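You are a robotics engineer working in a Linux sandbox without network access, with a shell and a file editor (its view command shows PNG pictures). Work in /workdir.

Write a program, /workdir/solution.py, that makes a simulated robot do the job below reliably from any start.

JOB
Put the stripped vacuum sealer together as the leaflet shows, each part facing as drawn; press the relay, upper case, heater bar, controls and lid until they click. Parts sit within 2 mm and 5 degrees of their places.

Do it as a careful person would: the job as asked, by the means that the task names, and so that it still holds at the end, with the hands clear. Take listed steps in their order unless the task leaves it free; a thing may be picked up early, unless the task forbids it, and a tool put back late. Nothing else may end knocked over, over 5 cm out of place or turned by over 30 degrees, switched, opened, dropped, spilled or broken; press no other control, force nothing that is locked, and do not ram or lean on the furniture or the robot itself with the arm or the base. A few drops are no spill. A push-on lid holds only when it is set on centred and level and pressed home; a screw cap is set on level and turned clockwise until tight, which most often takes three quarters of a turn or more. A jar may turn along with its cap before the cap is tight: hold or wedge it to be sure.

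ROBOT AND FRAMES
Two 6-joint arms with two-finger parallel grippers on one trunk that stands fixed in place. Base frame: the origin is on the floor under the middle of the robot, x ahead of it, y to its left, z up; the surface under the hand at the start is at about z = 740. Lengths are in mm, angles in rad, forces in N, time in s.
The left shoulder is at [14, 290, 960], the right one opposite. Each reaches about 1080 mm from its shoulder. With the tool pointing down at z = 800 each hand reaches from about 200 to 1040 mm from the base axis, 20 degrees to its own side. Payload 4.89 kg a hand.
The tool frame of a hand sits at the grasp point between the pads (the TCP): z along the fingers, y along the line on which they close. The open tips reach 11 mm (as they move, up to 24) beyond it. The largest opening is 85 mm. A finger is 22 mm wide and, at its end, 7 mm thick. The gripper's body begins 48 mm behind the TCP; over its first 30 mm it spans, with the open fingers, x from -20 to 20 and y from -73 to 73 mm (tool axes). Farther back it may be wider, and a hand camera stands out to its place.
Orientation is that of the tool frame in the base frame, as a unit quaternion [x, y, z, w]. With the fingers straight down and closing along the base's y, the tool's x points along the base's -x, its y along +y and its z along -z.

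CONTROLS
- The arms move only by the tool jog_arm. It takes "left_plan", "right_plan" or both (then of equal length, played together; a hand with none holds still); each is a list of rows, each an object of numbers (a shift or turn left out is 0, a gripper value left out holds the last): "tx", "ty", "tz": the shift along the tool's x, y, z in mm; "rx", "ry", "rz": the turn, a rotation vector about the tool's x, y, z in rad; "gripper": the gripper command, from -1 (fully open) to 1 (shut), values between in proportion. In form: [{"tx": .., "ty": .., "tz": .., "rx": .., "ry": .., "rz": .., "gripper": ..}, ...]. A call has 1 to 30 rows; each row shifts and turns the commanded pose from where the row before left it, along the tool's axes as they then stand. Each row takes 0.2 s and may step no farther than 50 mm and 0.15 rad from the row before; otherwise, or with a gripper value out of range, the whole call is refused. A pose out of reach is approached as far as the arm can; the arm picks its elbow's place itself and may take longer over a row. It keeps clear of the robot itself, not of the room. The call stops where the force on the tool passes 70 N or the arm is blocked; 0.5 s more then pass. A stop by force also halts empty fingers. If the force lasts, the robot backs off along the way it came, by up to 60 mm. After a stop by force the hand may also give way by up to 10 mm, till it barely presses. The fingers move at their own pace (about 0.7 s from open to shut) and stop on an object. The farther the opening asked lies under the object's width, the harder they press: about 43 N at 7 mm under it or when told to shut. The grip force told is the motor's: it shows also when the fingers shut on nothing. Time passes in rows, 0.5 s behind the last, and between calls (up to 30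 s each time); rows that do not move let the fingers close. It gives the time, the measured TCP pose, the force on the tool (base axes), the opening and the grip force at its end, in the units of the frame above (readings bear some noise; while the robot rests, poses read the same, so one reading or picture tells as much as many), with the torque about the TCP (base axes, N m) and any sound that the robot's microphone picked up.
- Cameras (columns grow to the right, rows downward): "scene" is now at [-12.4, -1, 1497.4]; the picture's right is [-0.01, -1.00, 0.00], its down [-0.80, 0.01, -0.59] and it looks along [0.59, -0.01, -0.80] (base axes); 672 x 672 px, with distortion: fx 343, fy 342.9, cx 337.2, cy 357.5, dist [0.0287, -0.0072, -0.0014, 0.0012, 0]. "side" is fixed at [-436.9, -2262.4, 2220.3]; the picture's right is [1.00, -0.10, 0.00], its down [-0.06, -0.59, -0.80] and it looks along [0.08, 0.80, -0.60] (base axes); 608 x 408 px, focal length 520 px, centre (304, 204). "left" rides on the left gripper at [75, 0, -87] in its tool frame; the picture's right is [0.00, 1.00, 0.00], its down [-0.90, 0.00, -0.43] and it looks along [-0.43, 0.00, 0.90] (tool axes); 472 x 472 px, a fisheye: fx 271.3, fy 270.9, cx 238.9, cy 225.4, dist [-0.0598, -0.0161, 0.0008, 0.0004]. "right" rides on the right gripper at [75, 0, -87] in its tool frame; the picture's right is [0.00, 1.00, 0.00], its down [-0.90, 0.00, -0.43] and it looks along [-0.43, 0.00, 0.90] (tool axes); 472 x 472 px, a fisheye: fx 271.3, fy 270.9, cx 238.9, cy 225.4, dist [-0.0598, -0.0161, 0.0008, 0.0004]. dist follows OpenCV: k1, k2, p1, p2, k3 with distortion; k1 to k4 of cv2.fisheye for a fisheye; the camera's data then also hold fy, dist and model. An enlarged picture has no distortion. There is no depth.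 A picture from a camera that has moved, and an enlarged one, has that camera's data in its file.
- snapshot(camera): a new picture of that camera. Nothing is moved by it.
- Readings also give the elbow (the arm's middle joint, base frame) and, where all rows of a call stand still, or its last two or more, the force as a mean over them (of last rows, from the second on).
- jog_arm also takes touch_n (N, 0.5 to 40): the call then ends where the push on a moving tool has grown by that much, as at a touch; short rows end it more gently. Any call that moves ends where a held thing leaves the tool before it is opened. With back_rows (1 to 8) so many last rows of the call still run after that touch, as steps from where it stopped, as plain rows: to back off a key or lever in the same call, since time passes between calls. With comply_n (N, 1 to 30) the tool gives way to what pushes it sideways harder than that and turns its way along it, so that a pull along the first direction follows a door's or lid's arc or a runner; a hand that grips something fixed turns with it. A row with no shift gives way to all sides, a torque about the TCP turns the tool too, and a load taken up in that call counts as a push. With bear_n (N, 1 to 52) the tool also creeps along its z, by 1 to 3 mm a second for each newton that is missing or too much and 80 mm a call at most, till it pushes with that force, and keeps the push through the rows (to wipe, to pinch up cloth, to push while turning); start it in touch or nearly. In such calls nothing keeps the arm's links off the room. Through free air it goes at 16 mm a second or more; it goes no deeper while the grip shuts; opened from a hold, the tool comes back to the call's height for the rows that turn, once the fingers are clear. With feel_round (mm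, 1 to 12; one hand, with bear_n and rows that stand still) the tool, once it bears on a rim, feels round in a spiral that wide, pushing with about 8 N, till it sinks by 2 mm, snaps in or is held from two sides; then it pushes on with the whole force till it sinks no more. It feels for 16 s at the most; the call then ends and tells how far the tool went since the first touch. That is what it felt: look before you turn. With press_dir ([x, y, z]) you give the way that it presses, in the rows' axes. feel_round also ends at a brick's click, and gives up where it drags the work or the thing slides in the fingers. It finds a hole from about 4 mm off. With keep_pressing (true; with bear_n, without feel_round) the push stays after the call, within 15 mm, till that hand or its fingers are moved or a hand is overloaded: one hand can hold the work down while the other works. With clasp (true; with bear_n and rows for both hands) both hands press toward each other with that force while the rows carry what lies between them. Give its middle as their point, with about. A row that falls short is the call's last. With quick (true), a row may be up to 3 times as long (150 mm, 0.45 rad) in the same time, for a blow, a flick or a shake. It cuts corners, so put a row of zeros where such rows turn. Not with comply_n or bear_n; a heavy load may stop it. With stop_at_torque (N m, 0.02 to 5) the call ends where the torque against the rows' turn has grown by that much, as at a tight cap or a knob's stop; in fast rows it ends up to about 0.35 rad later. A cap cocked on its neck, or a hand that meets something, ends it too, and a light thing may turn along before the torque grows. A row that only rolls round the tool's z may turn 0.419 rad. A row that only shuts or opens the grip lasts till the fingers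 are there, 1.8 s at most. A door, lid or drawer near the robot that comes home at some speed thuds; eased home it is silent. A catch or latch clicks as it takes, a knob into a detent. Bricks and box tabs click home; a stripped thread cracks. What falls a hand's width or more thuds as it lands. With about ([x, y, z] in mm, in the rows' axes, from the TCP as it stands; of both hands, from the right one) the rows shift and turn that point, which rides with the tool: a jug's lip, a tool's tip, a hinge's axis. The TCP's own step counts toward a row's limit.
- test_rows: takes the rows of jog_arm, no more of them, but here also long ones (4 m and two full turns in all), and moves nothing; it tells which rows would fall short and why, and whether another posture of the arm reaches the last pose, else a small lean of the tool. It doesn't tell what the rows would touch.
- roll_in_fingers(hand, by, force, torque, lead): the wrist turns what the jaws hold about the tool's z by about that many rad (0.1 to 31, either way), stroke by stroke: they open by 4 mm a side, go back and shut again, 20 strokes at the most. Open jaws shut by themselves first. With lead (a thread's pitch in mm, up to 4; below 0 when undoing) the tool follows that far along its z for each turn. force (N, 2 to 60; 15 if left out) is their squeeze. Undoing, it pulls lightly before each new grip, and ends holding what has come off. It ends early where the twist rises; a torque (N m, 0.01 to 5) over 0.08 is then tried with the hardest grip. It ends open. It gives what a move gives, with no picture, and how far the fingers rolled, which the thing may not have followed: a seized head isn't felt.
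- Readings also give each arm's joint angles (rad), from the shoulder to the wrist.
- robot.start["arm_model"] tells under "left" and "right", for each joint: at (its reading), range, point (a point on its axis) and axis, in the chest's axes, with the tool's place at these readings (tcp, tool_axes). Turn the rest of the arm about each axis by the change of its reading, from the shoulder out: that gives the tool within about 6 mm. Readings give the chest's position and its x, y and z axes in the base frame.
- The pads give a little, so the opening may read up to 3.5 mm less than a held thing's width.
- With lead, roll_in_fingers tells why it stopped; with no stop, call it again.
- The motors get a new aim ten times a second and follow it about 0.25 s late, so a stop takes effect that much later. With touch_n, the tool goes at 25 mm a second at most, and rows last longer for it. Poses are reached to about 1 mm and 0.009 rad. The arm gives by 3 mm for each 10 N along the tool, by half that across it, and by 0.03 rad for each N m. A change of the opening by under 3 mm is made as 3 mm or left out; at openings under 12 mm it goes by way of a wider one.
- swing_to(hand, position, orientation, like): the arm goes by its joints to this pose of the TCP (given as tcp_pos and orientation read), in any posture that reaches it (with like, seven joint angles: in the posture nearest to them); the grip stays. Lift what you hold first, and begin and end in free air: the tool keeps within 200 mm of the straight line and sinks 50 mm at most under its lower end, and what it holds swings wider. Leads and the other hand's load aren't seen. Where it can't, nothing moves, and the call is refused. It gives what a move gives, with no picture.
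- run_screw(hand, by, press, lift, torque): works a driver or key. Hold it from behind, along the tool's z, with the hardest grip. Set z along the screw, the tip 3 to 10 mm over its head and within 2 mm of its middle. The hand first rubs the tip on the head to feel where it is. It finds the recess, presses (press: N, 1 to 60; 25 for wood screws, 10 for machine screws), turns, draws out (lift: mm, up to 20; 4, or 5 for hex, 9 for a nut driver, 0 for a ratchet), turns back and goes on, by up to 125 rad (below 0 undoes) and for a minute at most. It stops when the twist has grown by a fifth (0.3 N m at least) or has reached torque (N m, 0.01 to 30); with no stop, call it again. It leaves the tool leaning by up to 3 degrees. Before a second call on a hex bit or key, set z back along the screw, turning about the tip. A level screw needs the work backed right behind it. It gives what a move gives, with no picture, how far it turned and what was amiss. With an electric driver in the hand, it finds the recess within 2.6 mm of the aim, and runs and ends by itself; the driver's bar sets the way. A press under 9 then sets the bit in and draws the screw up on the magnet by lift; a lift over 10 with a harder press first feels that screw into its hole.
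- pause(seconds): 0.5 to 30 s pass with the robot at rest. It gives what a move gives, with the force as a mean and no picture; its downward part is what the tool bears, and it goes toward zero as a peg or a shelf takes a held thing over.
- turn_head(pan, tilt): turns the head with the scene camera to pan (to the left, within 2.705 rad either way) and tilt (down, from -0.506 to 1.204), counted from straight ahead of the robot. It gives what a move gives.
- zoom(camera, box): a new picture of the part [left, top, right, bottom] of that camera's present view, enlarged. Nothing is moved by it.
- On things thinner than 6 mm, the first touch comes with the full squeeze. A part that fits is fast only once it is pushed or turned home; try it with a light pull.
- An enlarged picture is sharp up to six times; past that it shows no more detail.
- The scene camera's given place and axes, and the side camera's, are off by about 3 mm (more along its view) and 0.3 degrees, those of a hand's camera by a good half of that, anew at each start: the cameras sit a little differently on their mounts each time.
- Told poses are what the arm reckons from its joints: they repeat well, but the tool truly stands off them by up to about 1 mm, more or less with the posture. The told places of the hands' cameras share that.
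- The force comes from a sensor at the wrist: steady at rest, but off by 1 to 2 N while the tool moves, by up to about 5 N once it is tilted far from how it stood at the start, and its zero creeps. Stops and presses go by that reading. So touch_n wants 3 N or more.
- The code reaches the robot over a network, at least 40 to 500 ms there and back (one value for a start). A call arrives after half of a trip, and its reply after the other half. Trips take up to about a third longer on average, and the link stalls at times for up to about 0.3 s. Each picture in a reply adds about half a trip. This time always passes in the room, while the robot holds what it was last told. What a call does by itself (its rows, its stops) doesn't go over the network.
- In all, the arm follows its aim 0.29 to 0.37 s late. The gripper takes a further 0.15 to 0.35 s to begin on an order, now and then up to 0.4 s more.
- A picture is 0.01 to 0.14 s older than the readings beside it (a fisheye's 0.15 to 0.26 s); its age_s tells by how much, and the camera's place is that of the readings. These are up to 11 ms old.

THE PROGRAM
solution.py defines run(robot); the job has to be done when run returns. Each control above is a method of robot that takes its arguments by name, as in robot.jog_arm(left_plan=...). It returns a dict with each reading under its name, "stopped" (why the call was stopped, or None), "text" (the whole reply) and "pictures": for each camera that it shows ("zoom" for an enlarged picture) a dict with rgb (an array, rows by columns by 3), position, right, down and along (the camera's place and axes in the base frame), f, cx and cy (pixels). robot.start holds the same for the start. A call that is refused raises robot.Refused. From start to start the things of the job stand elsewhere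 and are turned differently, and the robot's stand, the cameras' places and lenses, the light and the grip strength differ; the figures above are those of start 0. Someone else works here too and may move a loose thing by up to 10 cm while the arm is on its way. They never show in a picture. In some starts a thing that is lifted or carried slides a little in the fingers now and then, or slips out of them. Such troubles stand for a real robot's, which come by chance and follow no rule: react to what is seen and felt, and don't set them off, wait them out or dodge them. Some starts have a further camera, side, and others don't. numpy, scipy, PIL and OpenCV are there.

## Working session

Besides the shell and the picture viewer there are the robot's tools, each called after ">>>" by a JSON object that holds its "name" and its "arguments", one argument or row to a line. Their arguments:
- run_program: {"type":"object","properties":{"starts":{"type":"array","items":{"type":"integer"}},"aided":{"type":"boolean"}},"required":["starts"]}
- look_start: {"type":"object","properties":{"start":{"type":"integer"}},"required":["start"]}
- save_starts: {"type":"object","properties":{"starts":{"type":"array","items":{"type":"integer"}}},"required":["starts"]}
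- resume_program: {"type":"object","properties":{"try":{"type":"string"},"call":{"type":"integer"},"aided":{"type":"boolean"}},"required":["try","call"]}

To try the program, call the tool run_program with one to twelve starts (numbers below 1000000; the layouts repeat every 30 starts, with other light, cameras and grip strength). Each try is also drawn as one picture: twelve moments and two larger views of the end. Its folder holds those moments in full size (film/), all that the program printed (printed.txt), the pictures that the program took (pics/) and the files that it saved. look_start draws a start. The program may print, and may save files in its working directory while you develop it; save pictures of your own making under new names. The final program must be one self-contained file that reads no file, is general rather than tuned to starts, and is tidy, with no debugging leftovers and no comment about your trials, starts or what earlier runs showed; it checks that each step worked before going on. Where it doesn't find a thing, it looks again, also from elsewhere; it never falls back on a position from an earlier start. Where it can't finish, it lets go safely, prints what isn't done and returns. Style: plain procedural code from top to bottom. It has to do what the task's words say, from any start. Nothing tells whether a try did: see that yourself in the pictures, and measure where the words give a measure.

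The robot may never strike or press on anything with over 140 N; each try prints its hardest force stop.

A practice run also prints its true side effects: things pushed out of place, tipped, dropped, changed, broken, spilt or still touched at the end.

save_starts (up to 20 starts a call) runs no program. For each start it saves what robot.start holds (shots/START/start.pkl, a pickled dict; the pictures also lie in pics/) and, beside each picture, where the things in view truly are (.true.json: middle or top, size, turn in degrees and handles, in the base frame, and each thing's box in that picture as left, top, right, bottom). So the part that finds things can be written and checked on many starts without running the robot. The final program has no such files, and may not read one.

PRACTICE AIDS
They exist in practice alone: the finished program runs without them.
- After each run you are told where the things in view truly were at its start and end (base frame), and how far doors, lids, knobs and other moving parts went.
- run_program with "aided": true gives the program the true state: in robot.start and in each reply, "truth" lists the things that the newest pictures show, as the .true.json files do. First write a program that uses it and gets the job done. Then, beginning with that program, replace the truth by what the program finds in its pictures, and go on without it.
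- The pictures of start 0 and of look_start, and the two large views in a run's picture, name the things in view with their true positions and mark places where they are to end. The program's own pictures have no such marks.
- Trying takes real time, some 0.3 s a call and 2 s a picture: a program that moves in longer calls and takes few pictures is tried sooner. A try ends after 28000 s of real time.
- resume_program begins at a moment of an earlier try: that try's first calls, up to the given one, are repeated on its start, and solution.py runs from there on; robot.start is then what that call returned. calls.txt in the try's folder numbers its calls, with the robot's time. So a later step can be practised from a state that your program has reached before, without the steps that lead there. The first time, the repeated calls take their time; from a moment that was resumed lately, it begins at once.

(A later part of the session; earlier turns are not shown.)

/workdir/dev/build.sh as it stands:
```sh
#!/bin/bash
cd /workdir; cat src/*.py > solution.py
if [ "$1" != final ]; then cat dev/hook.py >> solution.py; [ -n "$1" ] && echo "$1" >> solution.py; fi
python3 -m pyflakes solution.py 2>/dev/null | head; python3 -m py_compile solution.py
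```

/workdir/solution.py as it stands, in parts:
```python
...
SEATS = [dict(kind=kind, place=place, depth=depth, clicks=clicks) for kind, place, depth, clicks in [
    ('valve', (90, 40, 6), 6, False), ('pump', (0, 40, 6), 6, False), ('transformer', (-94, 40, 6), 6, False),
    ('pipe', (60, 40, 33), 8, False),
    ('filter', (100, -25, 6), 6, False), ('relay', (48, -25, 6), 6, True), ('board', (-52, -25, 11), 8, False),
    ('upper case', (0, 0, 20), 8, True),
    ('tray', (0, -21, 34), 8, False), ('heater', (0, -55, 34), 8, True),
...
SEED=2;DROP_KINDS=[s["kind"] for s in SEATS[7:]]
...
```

```bash
cd /workdir; cat src/f_pick.py
```

```text
# ---------------------------------------------------------------- choosing a grasp
# A hold on an upright part: the place of the fingertips (x, y, z), their turn in quarters, and the width between them.
# A grasp: the tool's pose, the width, and how much less firm it is than the best.
# A plan is a dict: the hand, the tool's pose in the part's frame, the width, the opening, and what the grasp is for.

KEY_HOLDS = [(0, 0, 8, 0, 14), (0, 0, 8, 1, 20)]
HOLDS = {
    'valve': [(0, 0, 15, 0, 18), (0, 0, 15, 1, 22)], 'pump': [(22, 0, 17, 0, 27.6)],
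    'transformer': [(0, 0, 20, 1, 46), (0, 0, 17, 0, 35.6)], 'pipe': [(0, 0, 5, 0, 10)],
    'filter': [(0, 0, 9, n / 3, 18) for n in range(6)], 'relay': [(0, 0, 9, 0, 15), (0, 0, 9, 1, 20)],
    'board': [(0, 0, 6, 0, 24)], 'upper case': [(0, 40.5, 25, 0, 51)],
    'tray': [(0, 0, 7.5, 0, 16)], 'heater': [(0, 0, 6.5, 0, 10)], 'gasket': [(0, 0, 6, 0, 36)],
    'knob': [(0, 0, 4, n / 3, 24) for n in range(6)], 'catch': [(0, 0, 10, 0, 24), (0, 0, 10, 1, 12)],
    'display': [(0, 0, 8, 0, 20), (0, 0, 8, 1, 44)], 'green key': KEY_HOLDS, 'orange key': KEY_HOLDS,
    'blue key': KEY_HOLDS, 'lid': [(0, 0, 17, 0, 56)],
}


def upright(frame):
    return frame[2, 2] > 0.9


def heading(way):
    return np.arctan2(way[1], way[0])


def grasp_pose(tips, yaw, tilt, span):
    return tool_pose(tips, yaw, tilt) @ pose((0, 0, -tip(span)))


def level_ways(model, frame):
    """The level axes of a resting part, each way round, across which the fingers can span it."""
    axes = [k for k in range(3) if abs(frame[2, k]) < 0.5]
    return [s * unit(frame[:3, k] * (1, 1, 0)) for k, other in (axes, axes[::-1]) for s in (-1, 1)
            if model['size'][other] < 74]


def centred_grasp(model, frame, tips, yaw, tilt):
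    """A grasp that is centred on what lies between the pads, with the width of that."""
    tool = tool_pose(tips, yaw, tilt)
    x, y, _ = carry(inverse(tool) @ frame, model['points']).T
    y = y[np.abs(x) < PAD_WIDTH / 2]
    return tool @ pose((0, (y.min() + y.max()) / 2, -tip(np.ptp(y)))), round(np.ptp(y), 1), 0


def seating_grasps(kind, frame):
    return [(frame @ grasp_pose((x, y, z), (quarters + flip) * QUARTER, 0, span), span, 0)
            for x, y, z, quarters, span in HOLDS[kind] for flip in (0, 2)]


def turning_grasps(kind, frame):
    """Slanted grasps from which a quarter turn of the hand about its closing line stands the part up.
    Where there are none, the turn sets it on another side or on its flat end, from which there are."""
    model, grasps = MODELS[kind], []
    middle, ways = carry(frame, model['middle']), level_ways(model, frame)
    for way in [way for way in ways if way @ frame[:3, 2] > 0.7] or [
            way for way in ways if model['symmetry'] > 1 or way @ frame[:3, 0] < 0.7]:
        foot, low = (box_corners(model, frame) @ np.column_stack([way, UP])).min(0)
        for yaw, tilt in ((heading(-way), -0.62), (heading(way), QUARTER - 0.62)):
            sine, cosine = abs(np.sin(tilt)), np.cos(tilt)
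            out = max(foot + 1.2 + PAD_WIDTH / 2 * cosine - middle @ way, -6 * sine)
            up = max(low + 1.2 + PAD_WIDTH / 2 * sine - middle[2], -6 * cosine)
            grasps.append(centred_grasp(model, frame, middle + out * way + up * UP, yaw, tilt))
    return grasps


def fetching_grasps(kind, frame):
    """Any grasps, leaning and off-centre ones too, by which the part can be brought to a better place."""
    model = MODELS[kind]
    middle, low = carry(frame, model['middle']), box_corners(model, frame)[:, 2].min() + 1.5
    holds = seating_grasps(kind, frame) if upright(frame) else [
        centred_grasp(model, frame, middle - depth * UP, heading(way), 0)
        for way in level_ways(model, frame) for depth in (3, -1)]
    grasps = []
    for tool, span, _ in holds:
        for tilt, aside in ((0, 0), (0, -8), (0, 8), (-0.4, 0), (0.4, 0), (-0.7, 0), (0.7, 0)):
            x, y, z = carry(tool, (aside, 0, tip(span)))
            tips = (x, y, max(z - 3 * abs(tilt), low + PAD_WIDTH / 2 * abs(np.sin(tilt))))
            grasps.append((grasp_pose(tips, yaw_and_tilt(tool)[0], tilt, span), span, 10 * abs(tilt) + abs(aside)))
    return grasps


def unease(job, hand, tool):
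    """What speaks against a tool pose: strain, reaching across, and earlier mishaps near it."""
    mishaps = [(np.linalg.norm((frame - tool)[:2, 3]), np.trace(frame[:3, :3].T @ tool[:3, :3]) > 2.9)
               for other, frame in job['shunned'] if other == hand]
    return (max(strain(job, hand, tool), strain(job, hand, raised(tool, 70)))
            + sum(6 * (apart < 120) + 30 * (apart < 40 and parallel) for apart, parallel in mishaps)
            + 0.02 * max(100 - SIDE[hand] * tool[1, 3], 0) + abs(wrist(hand, tool)['roll']))


def homes(job, seat):
    """The poses in which a part is at home on its seat."""
    return [job['case']['pose'] @ pose(seat['place']) @ twin for twin in twins(MODELS[seat['kind']])[::-1]]


def plans(job, thing, frame, seat, hands, fetching=False):
    """The ways to take up a part that lies at the given pose, the best first."""
    purpose, grasps = ('seat', seating_grasps) if upright(frame) else ('turn', turning_grasps)
    if fetching:
        purpose, grasps = 'fetch', fetching_grasps
    found = []
    for tool, span, drawback in grasps(thing['kind'], frame):
        crowded, opening = min((crowding(job, carry(tool, hand_points(span + room)), thing) + cost, span + room)
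                               for room, cost in ((14, 0), (7, 3)))
        swept = grid((-10, -opening / 2), (10, opening / 2), 2.5, tip(span) - 4)
        crowded += crowding(job, carry(tool, swept), thing)
        hold = inverse(frame) @ tool
        for hand in hands:
            cost = crowded + drawback + unease(job, hand, tool) + job['detour'] * fetching
            if purpose == 'seat' and job['case']['pose'] is not None:
                cost += min(unease(job, hand, home @ hold) for home in homes(job, seat))
            found.append(dict(cost=cost, hand=hand, hold=hold, span=span, opening=opening, purpose=purpose))
    return sorted(found, key=lambda plan: plan['cost'])


def best_plan(job, thing, seat, hands):
    found = [] if perched(job, thing) else plans(job, thing, thing['pose'], seat, hands)[:1]
    if not found or found[0]['cost'] > job['detour']:
        found += plans(job, thing, thing['pose'], seat, hands, True)[:1]
    if not found:
        lose(job, thing, 'lies so that it cannot be gripped')
    return min(found, key=lambda plan: plan['cost'])


# ---------------------------------------------------------------- taking parts up and putting them down

SQUEEZE = {'gasket': 6}
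WEIGHT = {'pump': 1.3, 'transformer': 3.1, 'upper case': 3.3, 'lid': 1.5}


def lose(job, thing, why):
    if thing['strayed']:
        job['refuted'].append(middle_of(job, thing))
    else:
        thing['last'] = middle_of(job, thing)
    thing['pose'] = None
    raise Hitch(f'the {thing["kind"]} {why}')


def misfit(job, thing, frame):
    """How far a part at a pose would sink into or float over what is under it."""
    model, known = MODELS[thing['kind']], known_shapes(job, thing)
    points = carry(frame, model['points'])
    gap = min(points[:, 2].min() - TABLE, *(true_gaps(other, place, points).min() for other, place in known))
    return max(-gap, min(gap, *(true_gaps(model, frame, carry(place, other['points'])).min() for other, place in known)))


def ranked(job, thing, views, sheet, frames, others):
    """Fit poses of a part to two views, freely along the first one's line of sight: (rating, pose), the best first."""
    model, eye, fits = MODELS[thing['kind']], views[0]['frame'][:3, 3], []
    for frame in frames:
        axes = Rotation.align_vectors([unit(carry(frame, model['middle']) - eye)], [-UP])[0].as_matrix()
        frame, merit = refine(views, model, frame, (2.5, 2.5, 18, 0.08, 0.08, 0.05), others, axes)
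        colours = likeness(sheet, model, frame, stencil(model, frame, eye, others), np.zeros((1, 3)))[1, 0]
        edges = model['weight'][in_sight(model, frame, eye, others)].sum()
        likely = np.abs(frame[2, :3]).max() / max(misfit(job, thing, frame) / 2, 1) ** 0.5
        fits.append((merit * colours ** 0.7 * edges ** 0.1 * likely, frame))
    return sorted(fits, key=lambda entry: -entry[0])


def triangulate(job, hand, thing, first, sheet, frames):
    """Look at a part whose height is unsure from a second place; gives the pose that both views bear out best."""
    model, before = MODELS[thing['kind']], fingers(job, hand)
    aside = min((pose(s * 45 * unit(before[1][:3, 1] * (1, 1, 0)) + 10 * UP) @ aimed(job, hand) for s in (-1, 1)),
                key=lambda tool: unease(job, hand, tool) + safe_height(job, hand, tool))
    travel(job, hand, [aside], settle=True)
    second = look(job, hand, box_corners(model, thing['pose']), 30)
    near_home = [home for seat in SEATS if seat['kind'] == thing['kind'] for home in homes(job, seat)[:1]
                 if gaps(model, home, middle_of(job, thing)) < 25]
    others = [before, fingers(job, hand), (job['built'], job['case']['pose'])]
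    distinct = [frame for n, frame in enumerate(frames) if not any(alike(model, frame, other, 4) for other in frames[:n])]
    return ranked(job, thing, [first, second], sheet, near_home + distinct[:10], others)[0][1]


def locate(job, hand, thing, reach, any_side=False):
    """Find a thing with the hand's camera, within reach of where it is thought to lie."""
    model, middle, expected = model_of(job, thing), middle_of(job, thing), thing['pose']
    others = [fingers(job, hand)] + ([] if thing is job['case'] else [(job['built'], job['case']['pose'])])
    view = look(job, hand, box_corners(model, thing['pose']), reach + 6)
    step = np.clip(model['size'][:2].min() / 8, 1.6, 2.6 if any_side and model['size'][1] < 50 else 4)
    cast = colour_cast(view['rgb'], job['cast'][hand], (0.12, 0.08))
    sheet = chart(view, cast, step / 1.6 / pixel_size(view, middle))
    places = grid(middle - reach, middle + reach, step, TABLE)
    if any_side:
        sheet = unexplained(sheet, known_shapes(job, thing))
        found = stray_sightings(job, view, sheet, thing, places, step, others)
    else:
        found = sightings(view, sheet, model, [pose((-middle[0], -middle[1], -TABLE)) @ thing['pose']], places, step, others)
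    if not found or found[0][0] < (FAINTEST if any_side else 0.16):
        lose(job, thing, 'is not where it was seen')
    thing['pose'] = levelled(model, found[0][1])
    if np.abs(middle_of(job, thing) - middle)[:2].max() > 30:
        raise Hitch(f'the {thing["kind"]} lies elsewhere')
    if perched(job, thing):
        thing['pose'] = levelled(model, triangulate(job, hand, thing, view, sheet, [expected, *(frame for _, frame in found)]))
        return view
    views = study(job, hand, model, thing['pose'], 4)
    doubt = (7 if is_long(model) else 3, 3, 0, 0, 0, 8 / model['size'].max())
    fits = [(*refine(views, model, frame, doubt, others, spin((0, 0, heading(frame[:3, 0])))), rating)
            for rating, frame in found[:3] if rating > 0.6 * found[0][0] and not (any_side and overlaps(job, thing, frame))]
    thing['pose'] = max(fits, key=lambda entry: entry[1] + any_side * entry[2], default=found[0][::-1])[0]
    return views[0]


def overlook(job, spot, yaw):
    """Bring the hand that is best placed high over a spot; tells which hand it is."""
    _, hand, tool = min(((unease(job, hand, tool), hand, tool) for hand in SIDE for tool in (
        tool_pose(spot + 170 * UP, yaw + flip) for flip in (0, np.pi))), key=lambda option: option[0])
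    hover(job, hand, raised(tool, max(safe_height(job, hand, tool) - tool[2, 3], 0)))
    return hand


def vantage(job, hand, thing, grasp):
    """A pose near a grasp from which the camera looks straight down on a part, or along a long part."""
    model, yaw = MODELS[thing['kind']], yaw_and_tilt(grasp)[0]
    top = np.r_[middle_of(job, thing)[:2], box_corners(model, thing['pose'])[:, 2].max()]
    if is_long(model) and upright(thing['pose']):
        return tool_pose(grasp[:3, 3] + 110 * UP, yaw)
    tools = {turn: tool_pose(top + (55 + 0.2 * model['size'].max()) * UP, yaw + turn)
             @ pose(-job['mount'][hand][:3, 3] * (1, 1, 0)) for turn in np.arange(-6, 6) * np.pi / 6}
    if is_long(model):
        tools = {turn: tool_pose(top + 110 * UP, yaw + turn) for turn in (-QUARTER, QUARTER)}
    return tools[min(tools, key=lambda turn: unease(job, hand, tools[turn]) + 2 * abs(turn)
                     + crowding(job, carry(raised(tools[turn], -10), hand_points(70))))]


def examine(job, hand, thing, grasp):
    """Look at a part from near by, to know its place and which side is its foot.
    One that fell and may stand on its head is taken to do so: on its way round, it shows its foot."""
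    model = MODELS[thing['kind']]
    hover(job, hand, vantage(job, hand, thing, grasp))
    view = locate(job, hand, thing, 45 if thing['strayed'] or model['size'][0] > 60 else 20, thing['strayed'])
    if perched(job, thing):
        return
    if thing['kind'] in PLAIN:
        aside = (middle_of(job, thing) - view['frame'][:3, 3]) * (1, 1, 0)
        if np.linalg.norm(aside) > 4:
            travel(job, hand, [pose(aside) @ aimed(job, hand)], settle=True)
            view = locate(job, hand, thing, 8, thing['strayed'])
        thing['pose'] = foot_found(view, model, thing['pose'])
    thing['fell'] = thing['fell'] and upright(thing['pose']) and thing['kind'] in SAME_FROM_ABOVE
    if thing['fell']:
        thing['pose'] = thing['pose'] @ nudge(np.eye(4), model['middle'], np.r_[0, 0, 0, np.pi, 0, 0])


def gripped(job):
    """The held part's pose."""
    return here(job, job['load']['hand']) @ job['load']['held']


def close_on(job, thing, plan):
    """Grip a part and note how it sits in the fingers."""
    hand, tool, span, unsure = plan['hand'], thing['pose'] @ plan['hold'], plan['span'], perched(job, thing)
    hover(job, hand, raised(tool, 6 * unsure), plan['opening'], 40)
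    if unsure:
        unloaded = borne(job, hand)
        move(job, hand, [raised(tool, -1)], pace=1, touch_n=4)
    grip(job, hand, max(span - SQUEEZE.get(thing['kind'], 10 + 8 * unsure), 0))
    if not -4.8 - 8 * unsure < width(job, hand) - span < 2.5 + 8 * unsure or width(job, hand) < 5:
        grip(job, hand, plan['opening'])
        if unsure:
            lose(job, thing, 'was not between the fingers')
        thing['strayed'] = True
        raise Hitch(f'the fingers missed the {thing["kind"]}')
    model = shape(gasket(width(job, hand) / 36)) if thing['kind'] == 'gasket' else MODELS[thing['kind']]
    tool = here(job, hand)
    slip = inverse(tool) @ thing['pose'] @ plan['hold']
    squared = tool @ pose(slip[:3, 3] * (1, 0, 1), spin(spin_of(slip) * (0, 1, 0))) @ inverse(plan['hold'])
    frame, _ = refine(study(job, hand, model, squared, 4 + 8 * unsure), model, squared,
                      (3 + 3 * unsure, 0.8, 8 * unsure, 0, 0.3 * unsure, 0.012),
                      [fingers(job, hand), (job['built'], job['case']['pose'])], spin((0, 0, yaw_and_tilt(tool)[0])))
    job['load'] = dict(plan, thing=thing, model=model, held=inverse(tool) @ frame, width=width(job, hand))
    thing['pose'] = None
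    if unsure:
        start = aimed(job, hand)
        travel(job, hand, [raised(start, 20)], pace=4)
        if borne(job, hand) - unloaded > WEIGHT.get(thing['kind'], 0.5) + 1.5:
            move(job, hand, [start], pace=2, touch_n=8)
            release(job, plan['opening'] - span)
            raise Hitch(f'something came up with the {thing["kind"]}')
        travel(job, hand, [raised(start, 60)], pace=10)


def take(job, thing, seat):
    """Take up a part in the best way that is open; a way that fails is shunned from then on."""
    plan = best_plan(job, thing, seat, SIDE)
    hand, tool = plan['hand'], thing['pose'] @ plan['hold']
    try:
        if not thing.pop('known', False):
            examine(job, hand, thing, tool)
            plan = best_plan(job, thing, seat, [hand])
            tool = thing['pose'] @ plan['hold']
        close_on(job, thing, plan)
    except Hitch:
        job['shunned'].append((hand, tool))
        raise
    job['searches'] = 0
    return plan


def release(job, room):
    load = job['load']
    load['thing']['pose'] = gripped(job)
    grip(job, load['hand'], load['span'] + room)
    job['load'] = None


def free_spots(job, model, near):
    """Places on the table with room round them for a part and the fingers, those near a point first."""
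    spots = grid((320, -450), (720, 450), 25, TABLE)
    turns = np.arange(16) * np.pi / 8
    ring = np.column_stack([np.cos(turns), np.sin(turns), 0 * turns])
    taken = sum((skyline(job, (spots[:, None] + radius * ring).reshape(-1, 3)) > TABLE).reshape(len(spots), -1).sum(1)
                * 60 / radius for radius in np.arange(10, model['size'].max() / 2 + 75, 15))
    chosen = []
    for spot in spots[np.argsort(taken + 0.01 * np.linalg.norm(spots - near, axis=1))]:
        if len(chosen) < 5 and all(np.linalg.norm(spot - other) > 90 for other in chosen):
            chosen.append(spot)
    return chosen


def put_down(job, seat, stand_up=False):
    """Set the held part on a free place from which it is easy to take again."""
    load = job['load']
    hand, thing, model = load['hand'], load['thing'], MODELS[load['thing']['kind']]
    axes = gripped(job)[:3, :3]
    if stand_up:
        tool = here(job, hand)
        axes = spin(tool[:3, 1] * -np.sign(yaw_and_tilt(tool)[1]) * QUARTER) @ axes
    rest = resting(model, spin_of(levelled(model, pose(axes=axes))))
    points = bulk(job, hand, None)
    options = []
    for spot in free_spots(job, model, (460, 180 * SIDE[hand], TABLE)) + thing['first']:
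        for yaw in np.arange(12) * np.pi / 6:
            frame = flat(*spot, yaw) @ rest
            tool = frame @ inverse(load['held'])
            options.append((crowding(job, carry(raised(tool, 1), points)) + unease(job, hand, tool), frame))
    options = sorted(options, key=lambda option: option[0])[:24]
    frame = min(options, key=lambda option: option[0] + sum(
        plan['cost'] for plan in plans(job, thing, option[1], seat, SIDE)[:1]))[1]
    tool = frame @ inverse(load['held'])
    hover(job, hand, raised(tool, 14), None, 16 * thing['strayed'])
    move(job, hand, [raised(tool, -12)], pace=1, touch_n=4)
    release(job, 14)
    thing['pose'] = pose(np.r_[middle_of(job, thing)[:2] - carry(frame, model['middle'])[:2], 0]) @ frame
    thing['known'] = np.abs(frame[2, :3]) @ model['size'] > 80
    shift(job, hand, 45 * UP)
```

```bash
cd /workdir; cat src/g_seat.py; cat dev/hook.py; cat dev/res.py
```

```text
# ---------------------------------------------------------------- fitting parts
# A seat: the part, where its foot is at home in the lower case's frame, how far it goes in, and whether it clicks.

SEATS = [dict(kind=kind, place=place, depth=depth, clicks=clicks) for kind, place, depth, clicks in [
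    ('valve', (90, 40, 6), 6, False), ('pump', (0, 40, 6), 6, False), ('transformer', (-94, 40, 6), 6, False),
    ('pipe', (60, 40, 33), 8, False),
    ('filter', (100, -25, 6), 6, False), ('relay', (48, -25, 6), 6, True), ('board', (-52, -25, 11), 8, False),
    ('upper case', (0, 0, 20), 8, True),
    ('tray', (0, -21, 34), 8, False), ('heater', (0, -55, 34), 8, True),
    ('gasket', (0, -21, 38), 10, False),
    ('knob', (-97, 42, 62), 10, True), ('catch', (-129, -30, 34), 8, True), ('catch', (129, -30, 34), 8, True),
    ('blue key', (102, 42, 57), 5, True), ('orange key', (67, 42, 57), 5, True), ('green key', (32, 42, 57), 5, True),
    ('display', (-30, 42, 56.5), 5.5, True),
    ('lid', (0, -30.4, 35.6), 6.4, True),
]]
BLUNT = ('tray', 'gasket')
COVERS = ('upper case', 'lid')
TOPS = {'pump': [(30, 0, 35)], 'upper case': [(0, -2, DECK)], 'tray': [(-82, 0, 14), (82, 0, 14)],
        'gasket': [(-90, 0, 12), (90, 0, 12)]}
PRESS = 34
LOOKOUTS = [(x, y) for x in (740, 460) for y in (-250, 250)]


def build(job):
    """The shape of the sealer as far as it is put together."""
    pieces = SHAPES['lower case']
    for seat in sorted(job['done'], key=SEATS.index):
        if seat['kind'] == 'upper case':
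            pieces = [block(0, 0, 280, 132, 0, 20, 'dark')]
        pieces = pieces + [moved(piece, seat['place']) for piece in SHAPES[seat['kind']]]
    job['built'] = dict(shape(pieces), symmetry=1)


def sight_case(job):
    """Look at the case from near by, which also shows how far off the head's camera is. Gives the hand and its view."""
    case = job['case']
    seen = middle_of(job, case)
    hand = overlook(job, seen, heading(case['pose'][:3, 1]))
    view = locate(job, hand, case, 28)
    off = (seen - middle_of(job, case))[:2]
    if not job['case_sighted'] and np.linalg.norm(job['slant'] + off) < 28:
        job['slant'] = job['slant'] + off
        for thing in placed_things(job, case):
            thing['pose'] = pose((*-off, 0)) @ thing['pose']
    job['case_sighted'] = True
    return hand, view


def new_thing(kind):
    return dict(kind=kind, pose=None, first=[], last=None, strayed=False, fell=False)


def all_in_place(job):
    """See whether the parts that lie loose in their seats are still there; those that are not count as lost."""
    hand, view = sight_case(job)
    others, gone = [fingers(job, hand), (job['built'], job['case']['pose'])], []
    usual = refit_case(job, [view], others[:1], 1)
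    for seat in job['done']:
        model, home = MODELS[seat['kind']], homes(job, seat)[-1]
        if (not seat['clicks'] and len(edges_in(view, model, home, others)[0]) > 20
                and fit([view], model, home, (0.5, 0.5, 0.5, 0.005, 0.005, 0.005), (0.6, 0.4), others)[1] < 0.5 * usual):
            gone.append(seat)
            job['loose'].append(dict(new_thing(seat['kind']), last=home[:3, 3], fell=True))
    job.update(done=[seat for seat in job['done'] if seat not in gone], disturbed=False)
    build(job)
    return not gone


def refit_case(job, views, others, reach):
    """Draw the case's pose onto the views; gives the share of its edges that they bear out."""
    frame, merit = refine(views, job['built'], job['case']['pose'], (reach, reach, 0, 0, 0, reach ** 2 / 600), others)
    job['case']['pose'] = flat(*frame[:2, 3], TABLE, heading(frame[:3, 0]))
    return merit


def refit_load(job, views):
    """See whether the held part has slid in the fingers; the freer a slide is, the better it has to fit."""
    load = job['load']
    tool, pitch = here(job, load['hand']), 5 / load['model']['size'].max()
    fits = [refine(views, load['model'], gripped(job), (x, 0.3, z, 0.002, turn, 0.003), [fingers(job, load['hand'])],
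                   tool[:3, :3]) for x, z, turn in ((0.3, 0.3, 0.002), (0.3, 8, pitch), (6, 8, pitch))]
    best = np.argmax(np.array([merit for _, merit in fits]) - (0, 0.12, 0.22))
    if best:
        load['held'] = inverse(tool) @ fits[best][0]


def seated_tool(job, seat):
    """The tool pose that puts the held part at home, turned the way that suits the arm."""
    load, now = job['load'], aimed(job, job['load']['hand'])
    return min((home @ inverse(load['held']) for home in homes(job, seat)), key=lambda tool: unease(
        job, load['hand'], tool) + 1.5 * np.linalg.norm(spin_of(tool @ inverse(now))))


def still_to_go(job, seat):
    """How far the held part is above its seat."""
    return gripped(job)[2, 3] - TABLE - seat['place'][2]


def line_up(job, seat):
    """Look at the part and its seat together, and bring the one straight over the other."""
    load = job['load']
    hand, model = load['hand'], load['model']
    views = study(job, hand, model, raised(gripped(job), -seat['depth'] / 2), 14)
    refit_load(job, views)
    if seat['kind'] != 'upper case':
        refit_case(job, views, [fingers(job, hand), (model, gripped(job))], 1.8)
    trim(job, hand, raised(seated_tool(job, seat), still_to_go(job, seat)), load['held'][:3, 3])


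def bring_over(job, seat):
    """Carry the held part over the case, make sure that the case is there, and lower the part to just above its seat."""
    load = job['load']
    hand, model = load['hand'], load['model']
    aside = -110 * job['case']['pose'][:3, 1] * (seat['kind'] == 'upper case')
    tool = seated_tool(job, seat)
    travel(job, hand, flight(job, hand, pose(aside) @ tool, [tool]), settle=True)
    view = look(job, hand, carry(job['case']['pose'], [seat['place']]), 110)
    if refit_case(job, [view], [fingers(job, hand), (model, gripped(job))], 4) < 0.35:
        lose(job, job['case'], 'is not where it was seen')
    tool = seated_tool(job, seat)
    if aside.any():
        travel(job, hand, [raised(tool, still_to_go(job, seat))])
    travel(job, hand, [raised(tool, seat['depth'] + 5)], pace=3, settle=True, touch_n=6)


def sink(job, seat, force):
    shift(job, job['load']['hand'], -UP * (still_to_go(job, seat) + 6 + force / 2), pace=1, touch_n=force)
    return still_to_go(job, seat)


def tuck_in(job, seat):
    """For a long part without lead-in: dip one end into the recess, feel for its sides, slide to its end and lower the rest."""
    load = job['load']
    tool, foot, dip = seated_tool(job, seat), load['held'][:3, 3], 0.05
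    rise = dip * load['model']['size'][0] / 2
    steps = [(-3, 0, 7 + rise, dip), (-3, 0, 1 + rise, dip), (-3, 1.6, 1 + rise, dip), (-3, -1.6, 1 + rise, dip),
             (-3, 0, 1 + rise, dip), (2.6, 0, 1 + rise, dip), (2.6, 0, rise / 2, dip / 2), (2.2, 0, 0.5, 0)]
    frames = [tool @ nudge(np.eye(4), foot, np.array([x, y, -up, 0, -pitch, 0])) for x, y, up, pitch in steps]
    move(job, load['hand'], frames, pace=0.6, touch_n=15)


def insert(job, seat):
    """Lower the held part into its seat, press it home and let go."""
    hand, clicks = job['load']['hand'], job['clicks']
    bring_over(job, seat)
    for attempt in range(4):
        line_up(job, seat)
        if seat['kind'] in BLUNT:
            tuck_in(job, seat)
        left = sink(job, seat, 10)
        if left > seat['depth'] - 2 and attempt:
            jog(job, hand, [{}] * 3, bear_n=12, feel_round=3)
            left = still_to_go(job, seat)
        if left < seat['depth'] - 1 and job['clicks'] == clicks and (seat['clicks'] or left > 0.8):
            left = sink(job, seat, PRESS if seat['clicks'] else 20)
        if left < (seat['depth'] - 2 if attempt else 2.9) or job['clicks'] > clicks:
            release(job, 3.5 if seat['kind'] == 'lid' else 8)
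            shift(job, hand, 25 * UP)
            return
        travel(job, hand, [raised(aimed(job, hand), seat['depth'] + 5 - left)], pace=4, settle=True)
    raise Hitch(f'the {seat["kind"]} did not go into its seat')


def press(job, hand, seat, top):
    """Push on a point of a part in its seat with the shut fingertips; gives how far it stands proud."""
    point = carry(job['case']['pose'], np.add(seat['place'], top))
    tool = grasp_pose(point, yaw_and_tilt(aimed(job, hand))[0], 0, 0)
    grip(job, hand, 0)
    travel(job, hand, [raised(tool, 20), raised(tool, 11)], settle=True)
    move(job, hand, [raised(tool, -20 if seat['clicks'] else -8)], pace=1, touch_n=40 if seat['clicks'] else 8)
    proud = here(job, hand)[2, 3] - tool[2, 3]
    move(job, hand, [raised(tool, 20)])
    return proud


def prove(job, hand, thing, seat, clicks):
    """Make sure that a part is home: by its click, or by feeling its height if it makes none."""
    if job['clicks'] > clicks:
        return
    model = MODELS[seat['kind']]
    heights = [press(job, hand, seat, top) for top in TOPS.get(seat['kind'], [(0, 0, model['size'][2])])]
    level = max(np.abs(heights)) < 2
    if job['clicks'] > clicks or (level and not seat['clicks']):
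        return
    thing['fell'] = True
    if min(heights) < -4:
        lose(job, thing, 'is not in its seat')
    home = min(homes(job, seat), key=lambda frame: np.linalg.norm(spin_of(frame @ inverse(thing['pose']))))
    thing['pose'] = raised(home, max(np.mean(heights), 0))
    thing.update(strayed=True, known=True)
    raise Hitch(f'the {thing["kind"]} is not home')


def search_again(job, thing):
    """Search for a lost part: by turns with the head's camera, and with a hand's where the head's may not see it."""
    spots = [thing['last'], job['case']['pose'][:3, 3], *LOOKOUTS]
    while thing['pose'] is None and job['case']['pose'] is not None and job['searches'] < 2 * len(spots):
        number, by_hand = divmod(job['searches'], 2)
        job['searches'] += 1
        if not by_hand:
            survey(job, 'aside' if number % 2 else 'high', thing)
        elif spots[number] is not None:
            spot = np.r_[spots[number][:2], TABLE]
            hand = overlook(job, spot + 50 * UP, 0)
            thing['pose'] = pose(spot) @ resting(MODELS[thing['kind']])
            locate(job, hand, thing, 150, True)


def recover(job, thing, seat):
    """After a hitch: get clear, find again what is lost, and put down what is held."""
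    for hand in SIDE:
        if not job['parked'].get(hand):
            shift(job, hand, UP * max(TABLE + 150 - here(job, hand)[2, 3], 0))
    if job['load'] and width(job, job['load']['hand']) < job['load']['width'] - 1.5:
        thing.update(last=gripped(job)[:3, 3], fell=True)
        job.update(load=None, shunned=[], refuted=[])
    for place in ('high', 'aside', 'high'):
        if job['case']['pose'] is None:
            survey(job, place)
    if job['case']['pose'] is None:
        return
    if job['load']:
        put_down(job, seat)
    elif thing['pose'] is None:
        thing['strayed'] = True
        search_again(job, thing)


def fit_part(job, seat):
    """Fetch, stand up and fit one part, starting afresh after each hitch; tells whether the job can go on."""
    thing = max((thing for thing in job['loose'] if thing['kind'] == seat['kind']),
                key=lambda thing: thing['pose'] is not None)
    job.update(shunned=[], refuted=[], searches=0, detour=40)
    hitched = False
    for _ in range(24):
        try:
            if hitched or thing['pose'] is None or job['case']['pose'] is None:
                hitched = False
                recover(job, thing, seat)
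            if thing['pose'] is None or job['case']['pose'] is None:
                return False
            if not job['case_sighted']:
                sight_case(job)
            if seat['kind'] in COVERS and job['disturbed'] and not perched(job, thing) and not all_in_place(job):
                return True
            plan = take(job, thing, seat)
            if plan['purpose'] != 'seat':
                put_down(job, seat, plan['purpose'] == 'turn')
                job['detour'] += 30 * (plan['purpose'] == 'fetch')
                continue
            clicks = job['clicks']
            insert(job, seat)
            prove(job, plan['hand'], thing, seat, clicks)
            job['loose'] = [other for other in job['loose'] if other is not thing]
            job['done'].append(seat)
            build(job)
            return True
        except (Hitch, job['robot'].Refused) as hitch:
            print(f'{hitch}; trying again')
            job['disturbed'] = hitched = True
    return False


def begin(job):
    """Get the arms out of the way, check the cameras and find the parts."""
    build(job)
    job['robot'].turn_head(pan=0, tilt=0.9)
    for hand in SIDE:
        park(job, hand, 'high')
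        calibrate(job, hand)
    job['lens']['scene'] = job['robot'].snapshot(camera='scene')['pictures']['scene']
    survey(job)


def finish(job):
    """Put down what is still held and take the hands clear."""
    for _ in range(4):
        try:
            if job['load']:
                put_down(job, to_do(job)[0])
            for hand in SIDE:
                park(job, hand, 'aside')
            return
        except (Hitch, job['robot'].Refused) as hitch:
            print(f'{hitch}; trying again')


def to_do(job):
    return [seat for seat in SEATS if seat not in job['done']]


def run(robot):
    job = dict(robot=robot, read=dict(robot.start), mount={}, cast={}, lens={}, parked={}, clicks=0, load=None,
               slant=np.zeros(2), clutter=np.zeros((1, 1)), done=[], refuted=[], shunned=[], disturbed=False,
               case=new_thing('lower case'), case_sighted=False, loose=[new_thing(seat['kind']) for seat in SEATS])
    job['aim'] = {hand: here(job, hand)[:3, :3] for hand in SIDE}
    try:
        begin(job)
        for _ in range(len(SEATS) + 6):
            if not to_do(job) or not fit_part(job, to_do(job)[0]):
                break
    except (Hitch, robot.Refused) as hitch:
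        print(hitch)
    finish(job)
    missing = ', '.join(seat['kind'] for seat in to_do(job))
    print(f'Not fitted: {missing}' if missing else 'The sealer is put together.')


# ======== dev instrumentation
import warnings as _w; _w.simplefilter('ignore')
import pickle as _pk, time as _tm, traceback as _tb, sys as _sys
np.set_printoptions(precision=2, suppress=True, linewidth=250)
_L = open('log.txt', 'w', buffering=1); _V = []; _J = {}; _T0 = _tm.time()
def _log(*a): print(*a, file=_L)
def _p(F):
    if F is None: return None
    return '[%.1f %.1f %.1f | %.1f %.1f %.1f]' % (*F[:3, 3], *np.degrees(Rotation.from_matrix(F[:3, :3]).as_euler('xyz')))
def _wrap(name, after=None, before=None):
    f = globals()[name]
    def g(*a, **k):
        if before: before(*a, **k)
        r = f(*a, **k)
        if after: after(r, *a, **k)
        return r
    globals()[name] = g
_N = [0]
class _Rob:
    def __init__(s, r): s._r = r; s.start = r.start; s.Refused = r.Refused
    def __getattr__(s, n):
        def g(*a, **k):
            _N[0] += 1
            r = getattr(s._r, n)(*a, **k)
            if r.get('truth'): _J['truth'] = r['truth']
            return r
        return g
def _ajog(r, job, hand, rows, **o):
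    R = job['read']; F = here(job, hand); y, t = yaw_and_tilt(F)
    txt = [l for l in R['text'].split('\n') if not l.startswith(('left_', 'right_', 't:', 'chest', 'head', 'truth')) and l.strip() and 'joints allow' not in l]
    txt = ['TOUCH' + l[14:18] if 'changed by as much' in l else l for l in txt]
    _log('   #%d t%.0f %s n%d %s -> %s y%.1f t%.1f F%s w%.1f/%.0f %s' % (_N[0], R['t'], hand[0], len(rows), o or '', F[:3, 3].round(1), np.degrees(y), np.degrees(t), R[hand + '_contact_force'], R[hand + '_width'], R[hand + '_gripper_force'], ' | '.join(txt)[:600]))
_wrap('jog', _ajog)
def _who():
    f = _sys._getframe(3)
    return f.f_back.f_code.co_name if f.f_code.co_name == 'study' else f.f_code.co_name
def _aview(v, *a, **k):
    v['id'] = len(_V); v['fits'] = []
    _V.append(dict(id=v['id'], tag=_who() + ':' + _J.get('kind', ''), jpg=cv2.imencode('.png' if v['rgb'].shape[0] < 500 else '.jpg', v['rgb'])[1], frame=v['frame'], f=v['f'], centre=v['centre'], fits=v['fits'], truth=_J.get('truth'), call=_N[0], done=len(_J['job']['done'])))
    if len(a) > 1 and a[1] in SIDE: _V[-1].update(tool=here(a[0], a[1]), width=width(a[0], a[1]), hand=a[1])
_wrap('look', _aview); _wrap('head_view', _aview)
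def _afit(r, views, model, frame, *a):
    nm = ([k for k, m in MODELS.items() if m is model] + ['built' if 'symmetry' in model else 'gasket' if model['size'][0] > 199 else 'hand'])[0]
    f = _sys._getframe(2)
    while f.f_code.co_name in ('<genexpr>', 'g'): f = f.f_back
    who = f.f_code.co_name
    for v in views: v['fits'].append((nm, frame, r[0], r[1], who))
    _log('     best v%d %s %s m%.2f d%s' % (views[0]['id'], who, nm, r[1], _p(pose(carry(r[0], model['middle']) - carry(frame, model['middle']), (r[0] @ inverse(frame))[:3, :3]))))
_wrap('refine', _afit)
def _asight(r, view, sheet, model, *a, **k):
    if _sys._getframe(2).f_code.co_name not in ('survey', 'stray_sightings'): _log('     sightings v%d' % view['id'], ['%.2f' % x for x, _ in r])
_wrap('sightings', _asight)
_wrap('stray_sightings', lambda r, job, view, sheet, thing, *a: _log('     sightings v%d' % view['id'], ['%.2f' % x for x, _ in r[:6]], r and _p(r[0][1]), [(t['centre'], t['yaw'], t['tilt']) for t in _J.get('truth', []) if thing['kind'] in t['name']]))
def _asurvey(r, job, *a):
    _log(' survey', a[:1], '; '.join('%s %s' % (t['kind'], None if t['pose'] is None else '%.2f %s' % (t['rating'], middle_of(job, t)[:2].round())) for t in [job['case'], *job['loose']]))
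    _V[-1].update(things=[(t['kind'], t['pose']) for t in placed_things(job)], clutter=job['clutter'])
_wrap('survey', _asurvey)
_wrap('build', None, lambda job: _J.update(job=job))
_wrap('calibrate', lambda r, job, hand: _log(' calibrate', hand, r, _p(job['mount'][hand]), job['cast'][hand]))
_wrap('locate', lambda r, job, hand, thing, *a: _log('  located', thing['kind'], _p(thing['pose']), middle_of(job, thing)))
_wrap('best_plan', lambda r, *a: _log('  plan', *{k: (round(float(v), 1) if isinstance(v, float) else v) for k, v in r.items() if k != 'hold'}.values()))
_wrap('take', lambda r, job, *a: _log('  held', _p(job['load']['held']), 'vs plan', _p(job['load']['held'] @ r['hold'])))
_wrap('put_down', lambda r, job, seat, *a: _log('  put down'))
_wrap('still_to_go', lambda r, job, seat: _sys._getframe(2).f_code.co_name in ('insert', 'sink') and _J.get('stg') != _N[0] and (_J.update(stg=_N[0]) or _log('      to go %.1f' % r, 'off', (inverse(job['case']['pose']) @ gripped(job))[:2, 3] - seat['place'][:2])))
_wrap('triangulate', lambda r, job, hand, thing, first, sheet, frames: (_V[-1].update(expected=frames[0], found=[(0, r)], first=first['id'], case=job['case']['pose']), _log('  triangulated', _p(r), carry(r, MODELS[thing['kind']]['middle']))))
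_wrap('all_in_place', lambda r, job: _log('  HITCH? all in place', r))
_wrap('borne', lambda r, *a: _log('     borne %.1f' % r))
_wrap('press', lambda r, *a: _log('  proud %.1f' % r))
_wrap('corner_cuts', lambda r, *a: r > 0 and _J.get('cut') != round(r, 2) and (_J.update(cut=round(r, 2)) or _log('     cuts %.2f' % r)))
def _bpart(job, seat):
    _J['kind'] = seat['kind']; _log('== %s (call %d, %.0f s real)' % (seat['kind'], _N[0], _tm.time() - _T0))
    _J.setdefault('states', {})[_N[0]] = _pk.dumps({k: v for k, v in job.items() if k not in ('robot', 'read', 'built')})
_wrap('fit_part', None, _bpart)
_hinit = Hitch.__init__
Hitch.__init__ = lambda s, m: (_log(' HITCH', m), _hinit(s, m))[1]
_run = run
def run(robot):
    try:
        _run(_Rob(robot))
    except Exception:
        _log(_tb.format_exc()); print(_tb.format_exc()[-400:])
    _log('end %.0f s real, %d calls, %d views' % (_tm.time() - _T0, _N[0], len(_V)))
    _pk.dump(dict(views=_V, states=_J.get('states')), open('log.pkl', 'wb'))
# usage: res.py RUN CALL [extra.py ...]  -> solution.py that resumes from the saved job state
import sys,glob,pickle,base64,zlib,subprocess,numpy as np
run,call=sys.argv[1],int(sys.argv[2])
S=pickle.load(open(glob.glob(f'/workdir/runs/{run}*')[0]+'/log.pkl','rb'))['states']
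st=pickle.loads(S[call])
for k,l in st['lens'].items(): st['lens'][k]=dict(l,rgb=l['rgb'].shape)
b=base64.b64encode(zlib.compress(pickle.dumps(st))).decode()
extra=f'''
import base64 as _b64, zlib as _zl
def begin(robot):
    job = _pk.loads(_zl.decompress(_b64.b64decode("{b}")))
    for l in job['lens'].values(): l['rgb'] = np.zeros(l['rgb'], np.uint8)
    job.update(robot=robot, read=dict(robot.start), done=SEATS[:len(job['done'])])
    _N[0] = {call}
    for k, v in globals().get('DEFAULTS', {{}}).items(): job.setdefault(k, v)
    for t in [job['case'], *job['loose']]: t.setdefault('strayed', False); t.setdefault('last', None); t.setdefault('fell', False)
    build(job)
    return job
'''+''.join(open(f).read() for f in sys.argv[3:])
subprocess.run(['/workdir/dev/build.sh'])
open('/workdir/solution.py','a').write(extra)
print(sorted(S))
```

```bash
cd /workdir; cat > dev/dropbuild.sh <<'EOF'
#!/bin/bash
# dropbuild.sh 'SEED=1;TIMES=1;...'  (append the drop harness to solution.py)
cd /workdir; sed -i "s/print(f'{hitch}; trying again')/pass/" solution.py
(echo "DROP_KINDS=[s['kind'] for s in SEATS];SEED=1;TIMES=1;LOWER=0.1;FROM=0.15"; echo "$1"; cat dev/drop.py) >> solution.py
python3 -m py_compile solution.py && python3 -c "
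import os; os.chdir('/tmp'); exec(open('/workdir/solution.py').read()); print('ok')"
EOF
bash dev/build.sh; bash dev/dropbuild.sh 'SEED=2;DROP_KINDS=[s["kind"] for s in SEATS[7:]]'; cat dev/sd.sh; cat dev/s.py; cat dev/v.py
```

```text
ok
python3 /workdir/dev/s.py $1 | sed -E 's/ [lhcCr][0-9]{2}//g; s/ !dropped!//; s/; trying again//g; s/ at \[[^]]*\]//; s/!the [a-z]* (key |case )?(is not where it was seen)!/!gone!/g; s/ heard//g' | cut -c1-${2:-700}
import sys,glob,re
for d in sorted(glob.glob(f'/workdir/runs/{sys.argv[1]}*')):
    print('#',d.split('/')[-1]);out=''
    for l in open(d+'/log.txt'):
        l=l.rstrip()
        if l.startswith('=='): out+='\n'+re.sub(r' \(call (\d+).*',r'@\1:',l[3:])
        elif 'HITCH' in l: out+=' !'+l[7:60]+'!'
        elif l.startswith('  held'): out+=' T'
        elif l.startswith('  plan') and (float(l.split()[1])>15 or 'seat' not in l): w=l.split();out+=' P%s%s%.0f'%(w[2][0],w[-1][0],float(w[1]))
        elif 'sightings' in l: out+=' s'+'/'.join(re.findall(r"'0\.(\d+)'",l)[:1])
        elif ' best ' in l: w=l.split();out+=' '+{'refit_case':'C','refit_load':'h'}.get(w[2],w[2][0])+re.search(r'm(\d\.\d+)',l)[1][2:]
        elif 'to go' in l: out+=' >'+l.split()[2]
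        elif 'heard' in l: out+=' '+re.search(r'heard: ([^|]*)',l)[1].strip().upper()
        elif 'feel_round' in l: out+=' FEEL'
        elif l.startswith('  proud'): out+=' ['+l.split()[1]+']'
        elif ' cuts ' in l: out+=' k'+l.split()[1]
        elif l.startswith('  inspect'): w=re.findall(r'-?\d+\.\d*',l);out+=' [z%.1f r%.1f,%.1f]'%tuple(float(w[k]) for k in(3,4,5))
        elif l.startswith(' survey'): out+=' SURVEY'+''.join(' no '+x for x in re.findall(r'([a-z ]+) None',l))
        elif l.startswith('end') or 'Error' in l: out+='\n'+l
    print(out)
from lib import *
import sys
def load(run):
    d=glob.glob(f'/workdir/runs/{run}*')[0]
    return pickle.load(open(d+'/log.pkl','rb'))
def built(n):
    j=dict(done=SEATS[:n]);build(j);return j['built']
def view_of(e):
    rgb=cv2.imdecode(e['jpg'],1)
    return dict(make_view(dict(rgb=rgb,f=e['f'],cx=e['centre'][0]+.5,cy=e['centre'][1]+.5),e['frame']))
def show(e,over=True,s=1,gam=0.7):
    v=view_of(e);last={}
    for nm,f0,f1,m,who in e['fits']:
        if nm not in last or who!=last[nm][2] or m>last[nm][1]: last[nm]=(f1,m,who)
    items=[(built(e['done']) if nm=='built' else hand_model(e['width']) if nm=='hand' else MODELS[nm],f) for nm,(f,m,w) in last.items()]
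    if 'things' in e: items=[(built(e['done']) if k=='lower case' else MODELS[k],f) for k,f in e['things']]
    im=draw(v,[],s=s,gam=gam)
    if over:
        for i,it in enumerate(items):
            oth=([(hand_model(e['width']),e['tool'])] if 'tool' in e else [])+[o for j,o in enumerate(items) if j!=i and 'tool' in e]
            draw(v,[it],oth,s=s,im=im)
    return im
if __name__=='__main__':
    V=load(sys.argv[1])['views']
    if len(sys.argv)==2: print(' '.join('%d:%s'%(e['id'],e['tag']) for e in V))
    else:
        ids=sys.argv[2].split(',');s=float(sys.argv[4]) if len(sys.argv)>4 else 1
        mont([show(V[int(i.rstrip('r'))],not i.endswith('r'),s) for i in ids],int(sys.argv[3]),'/workdir/pics/m.png',1,['%s %s'%(i,V[int(i.rstrip('r'))]['tag']) for i in ids])
```

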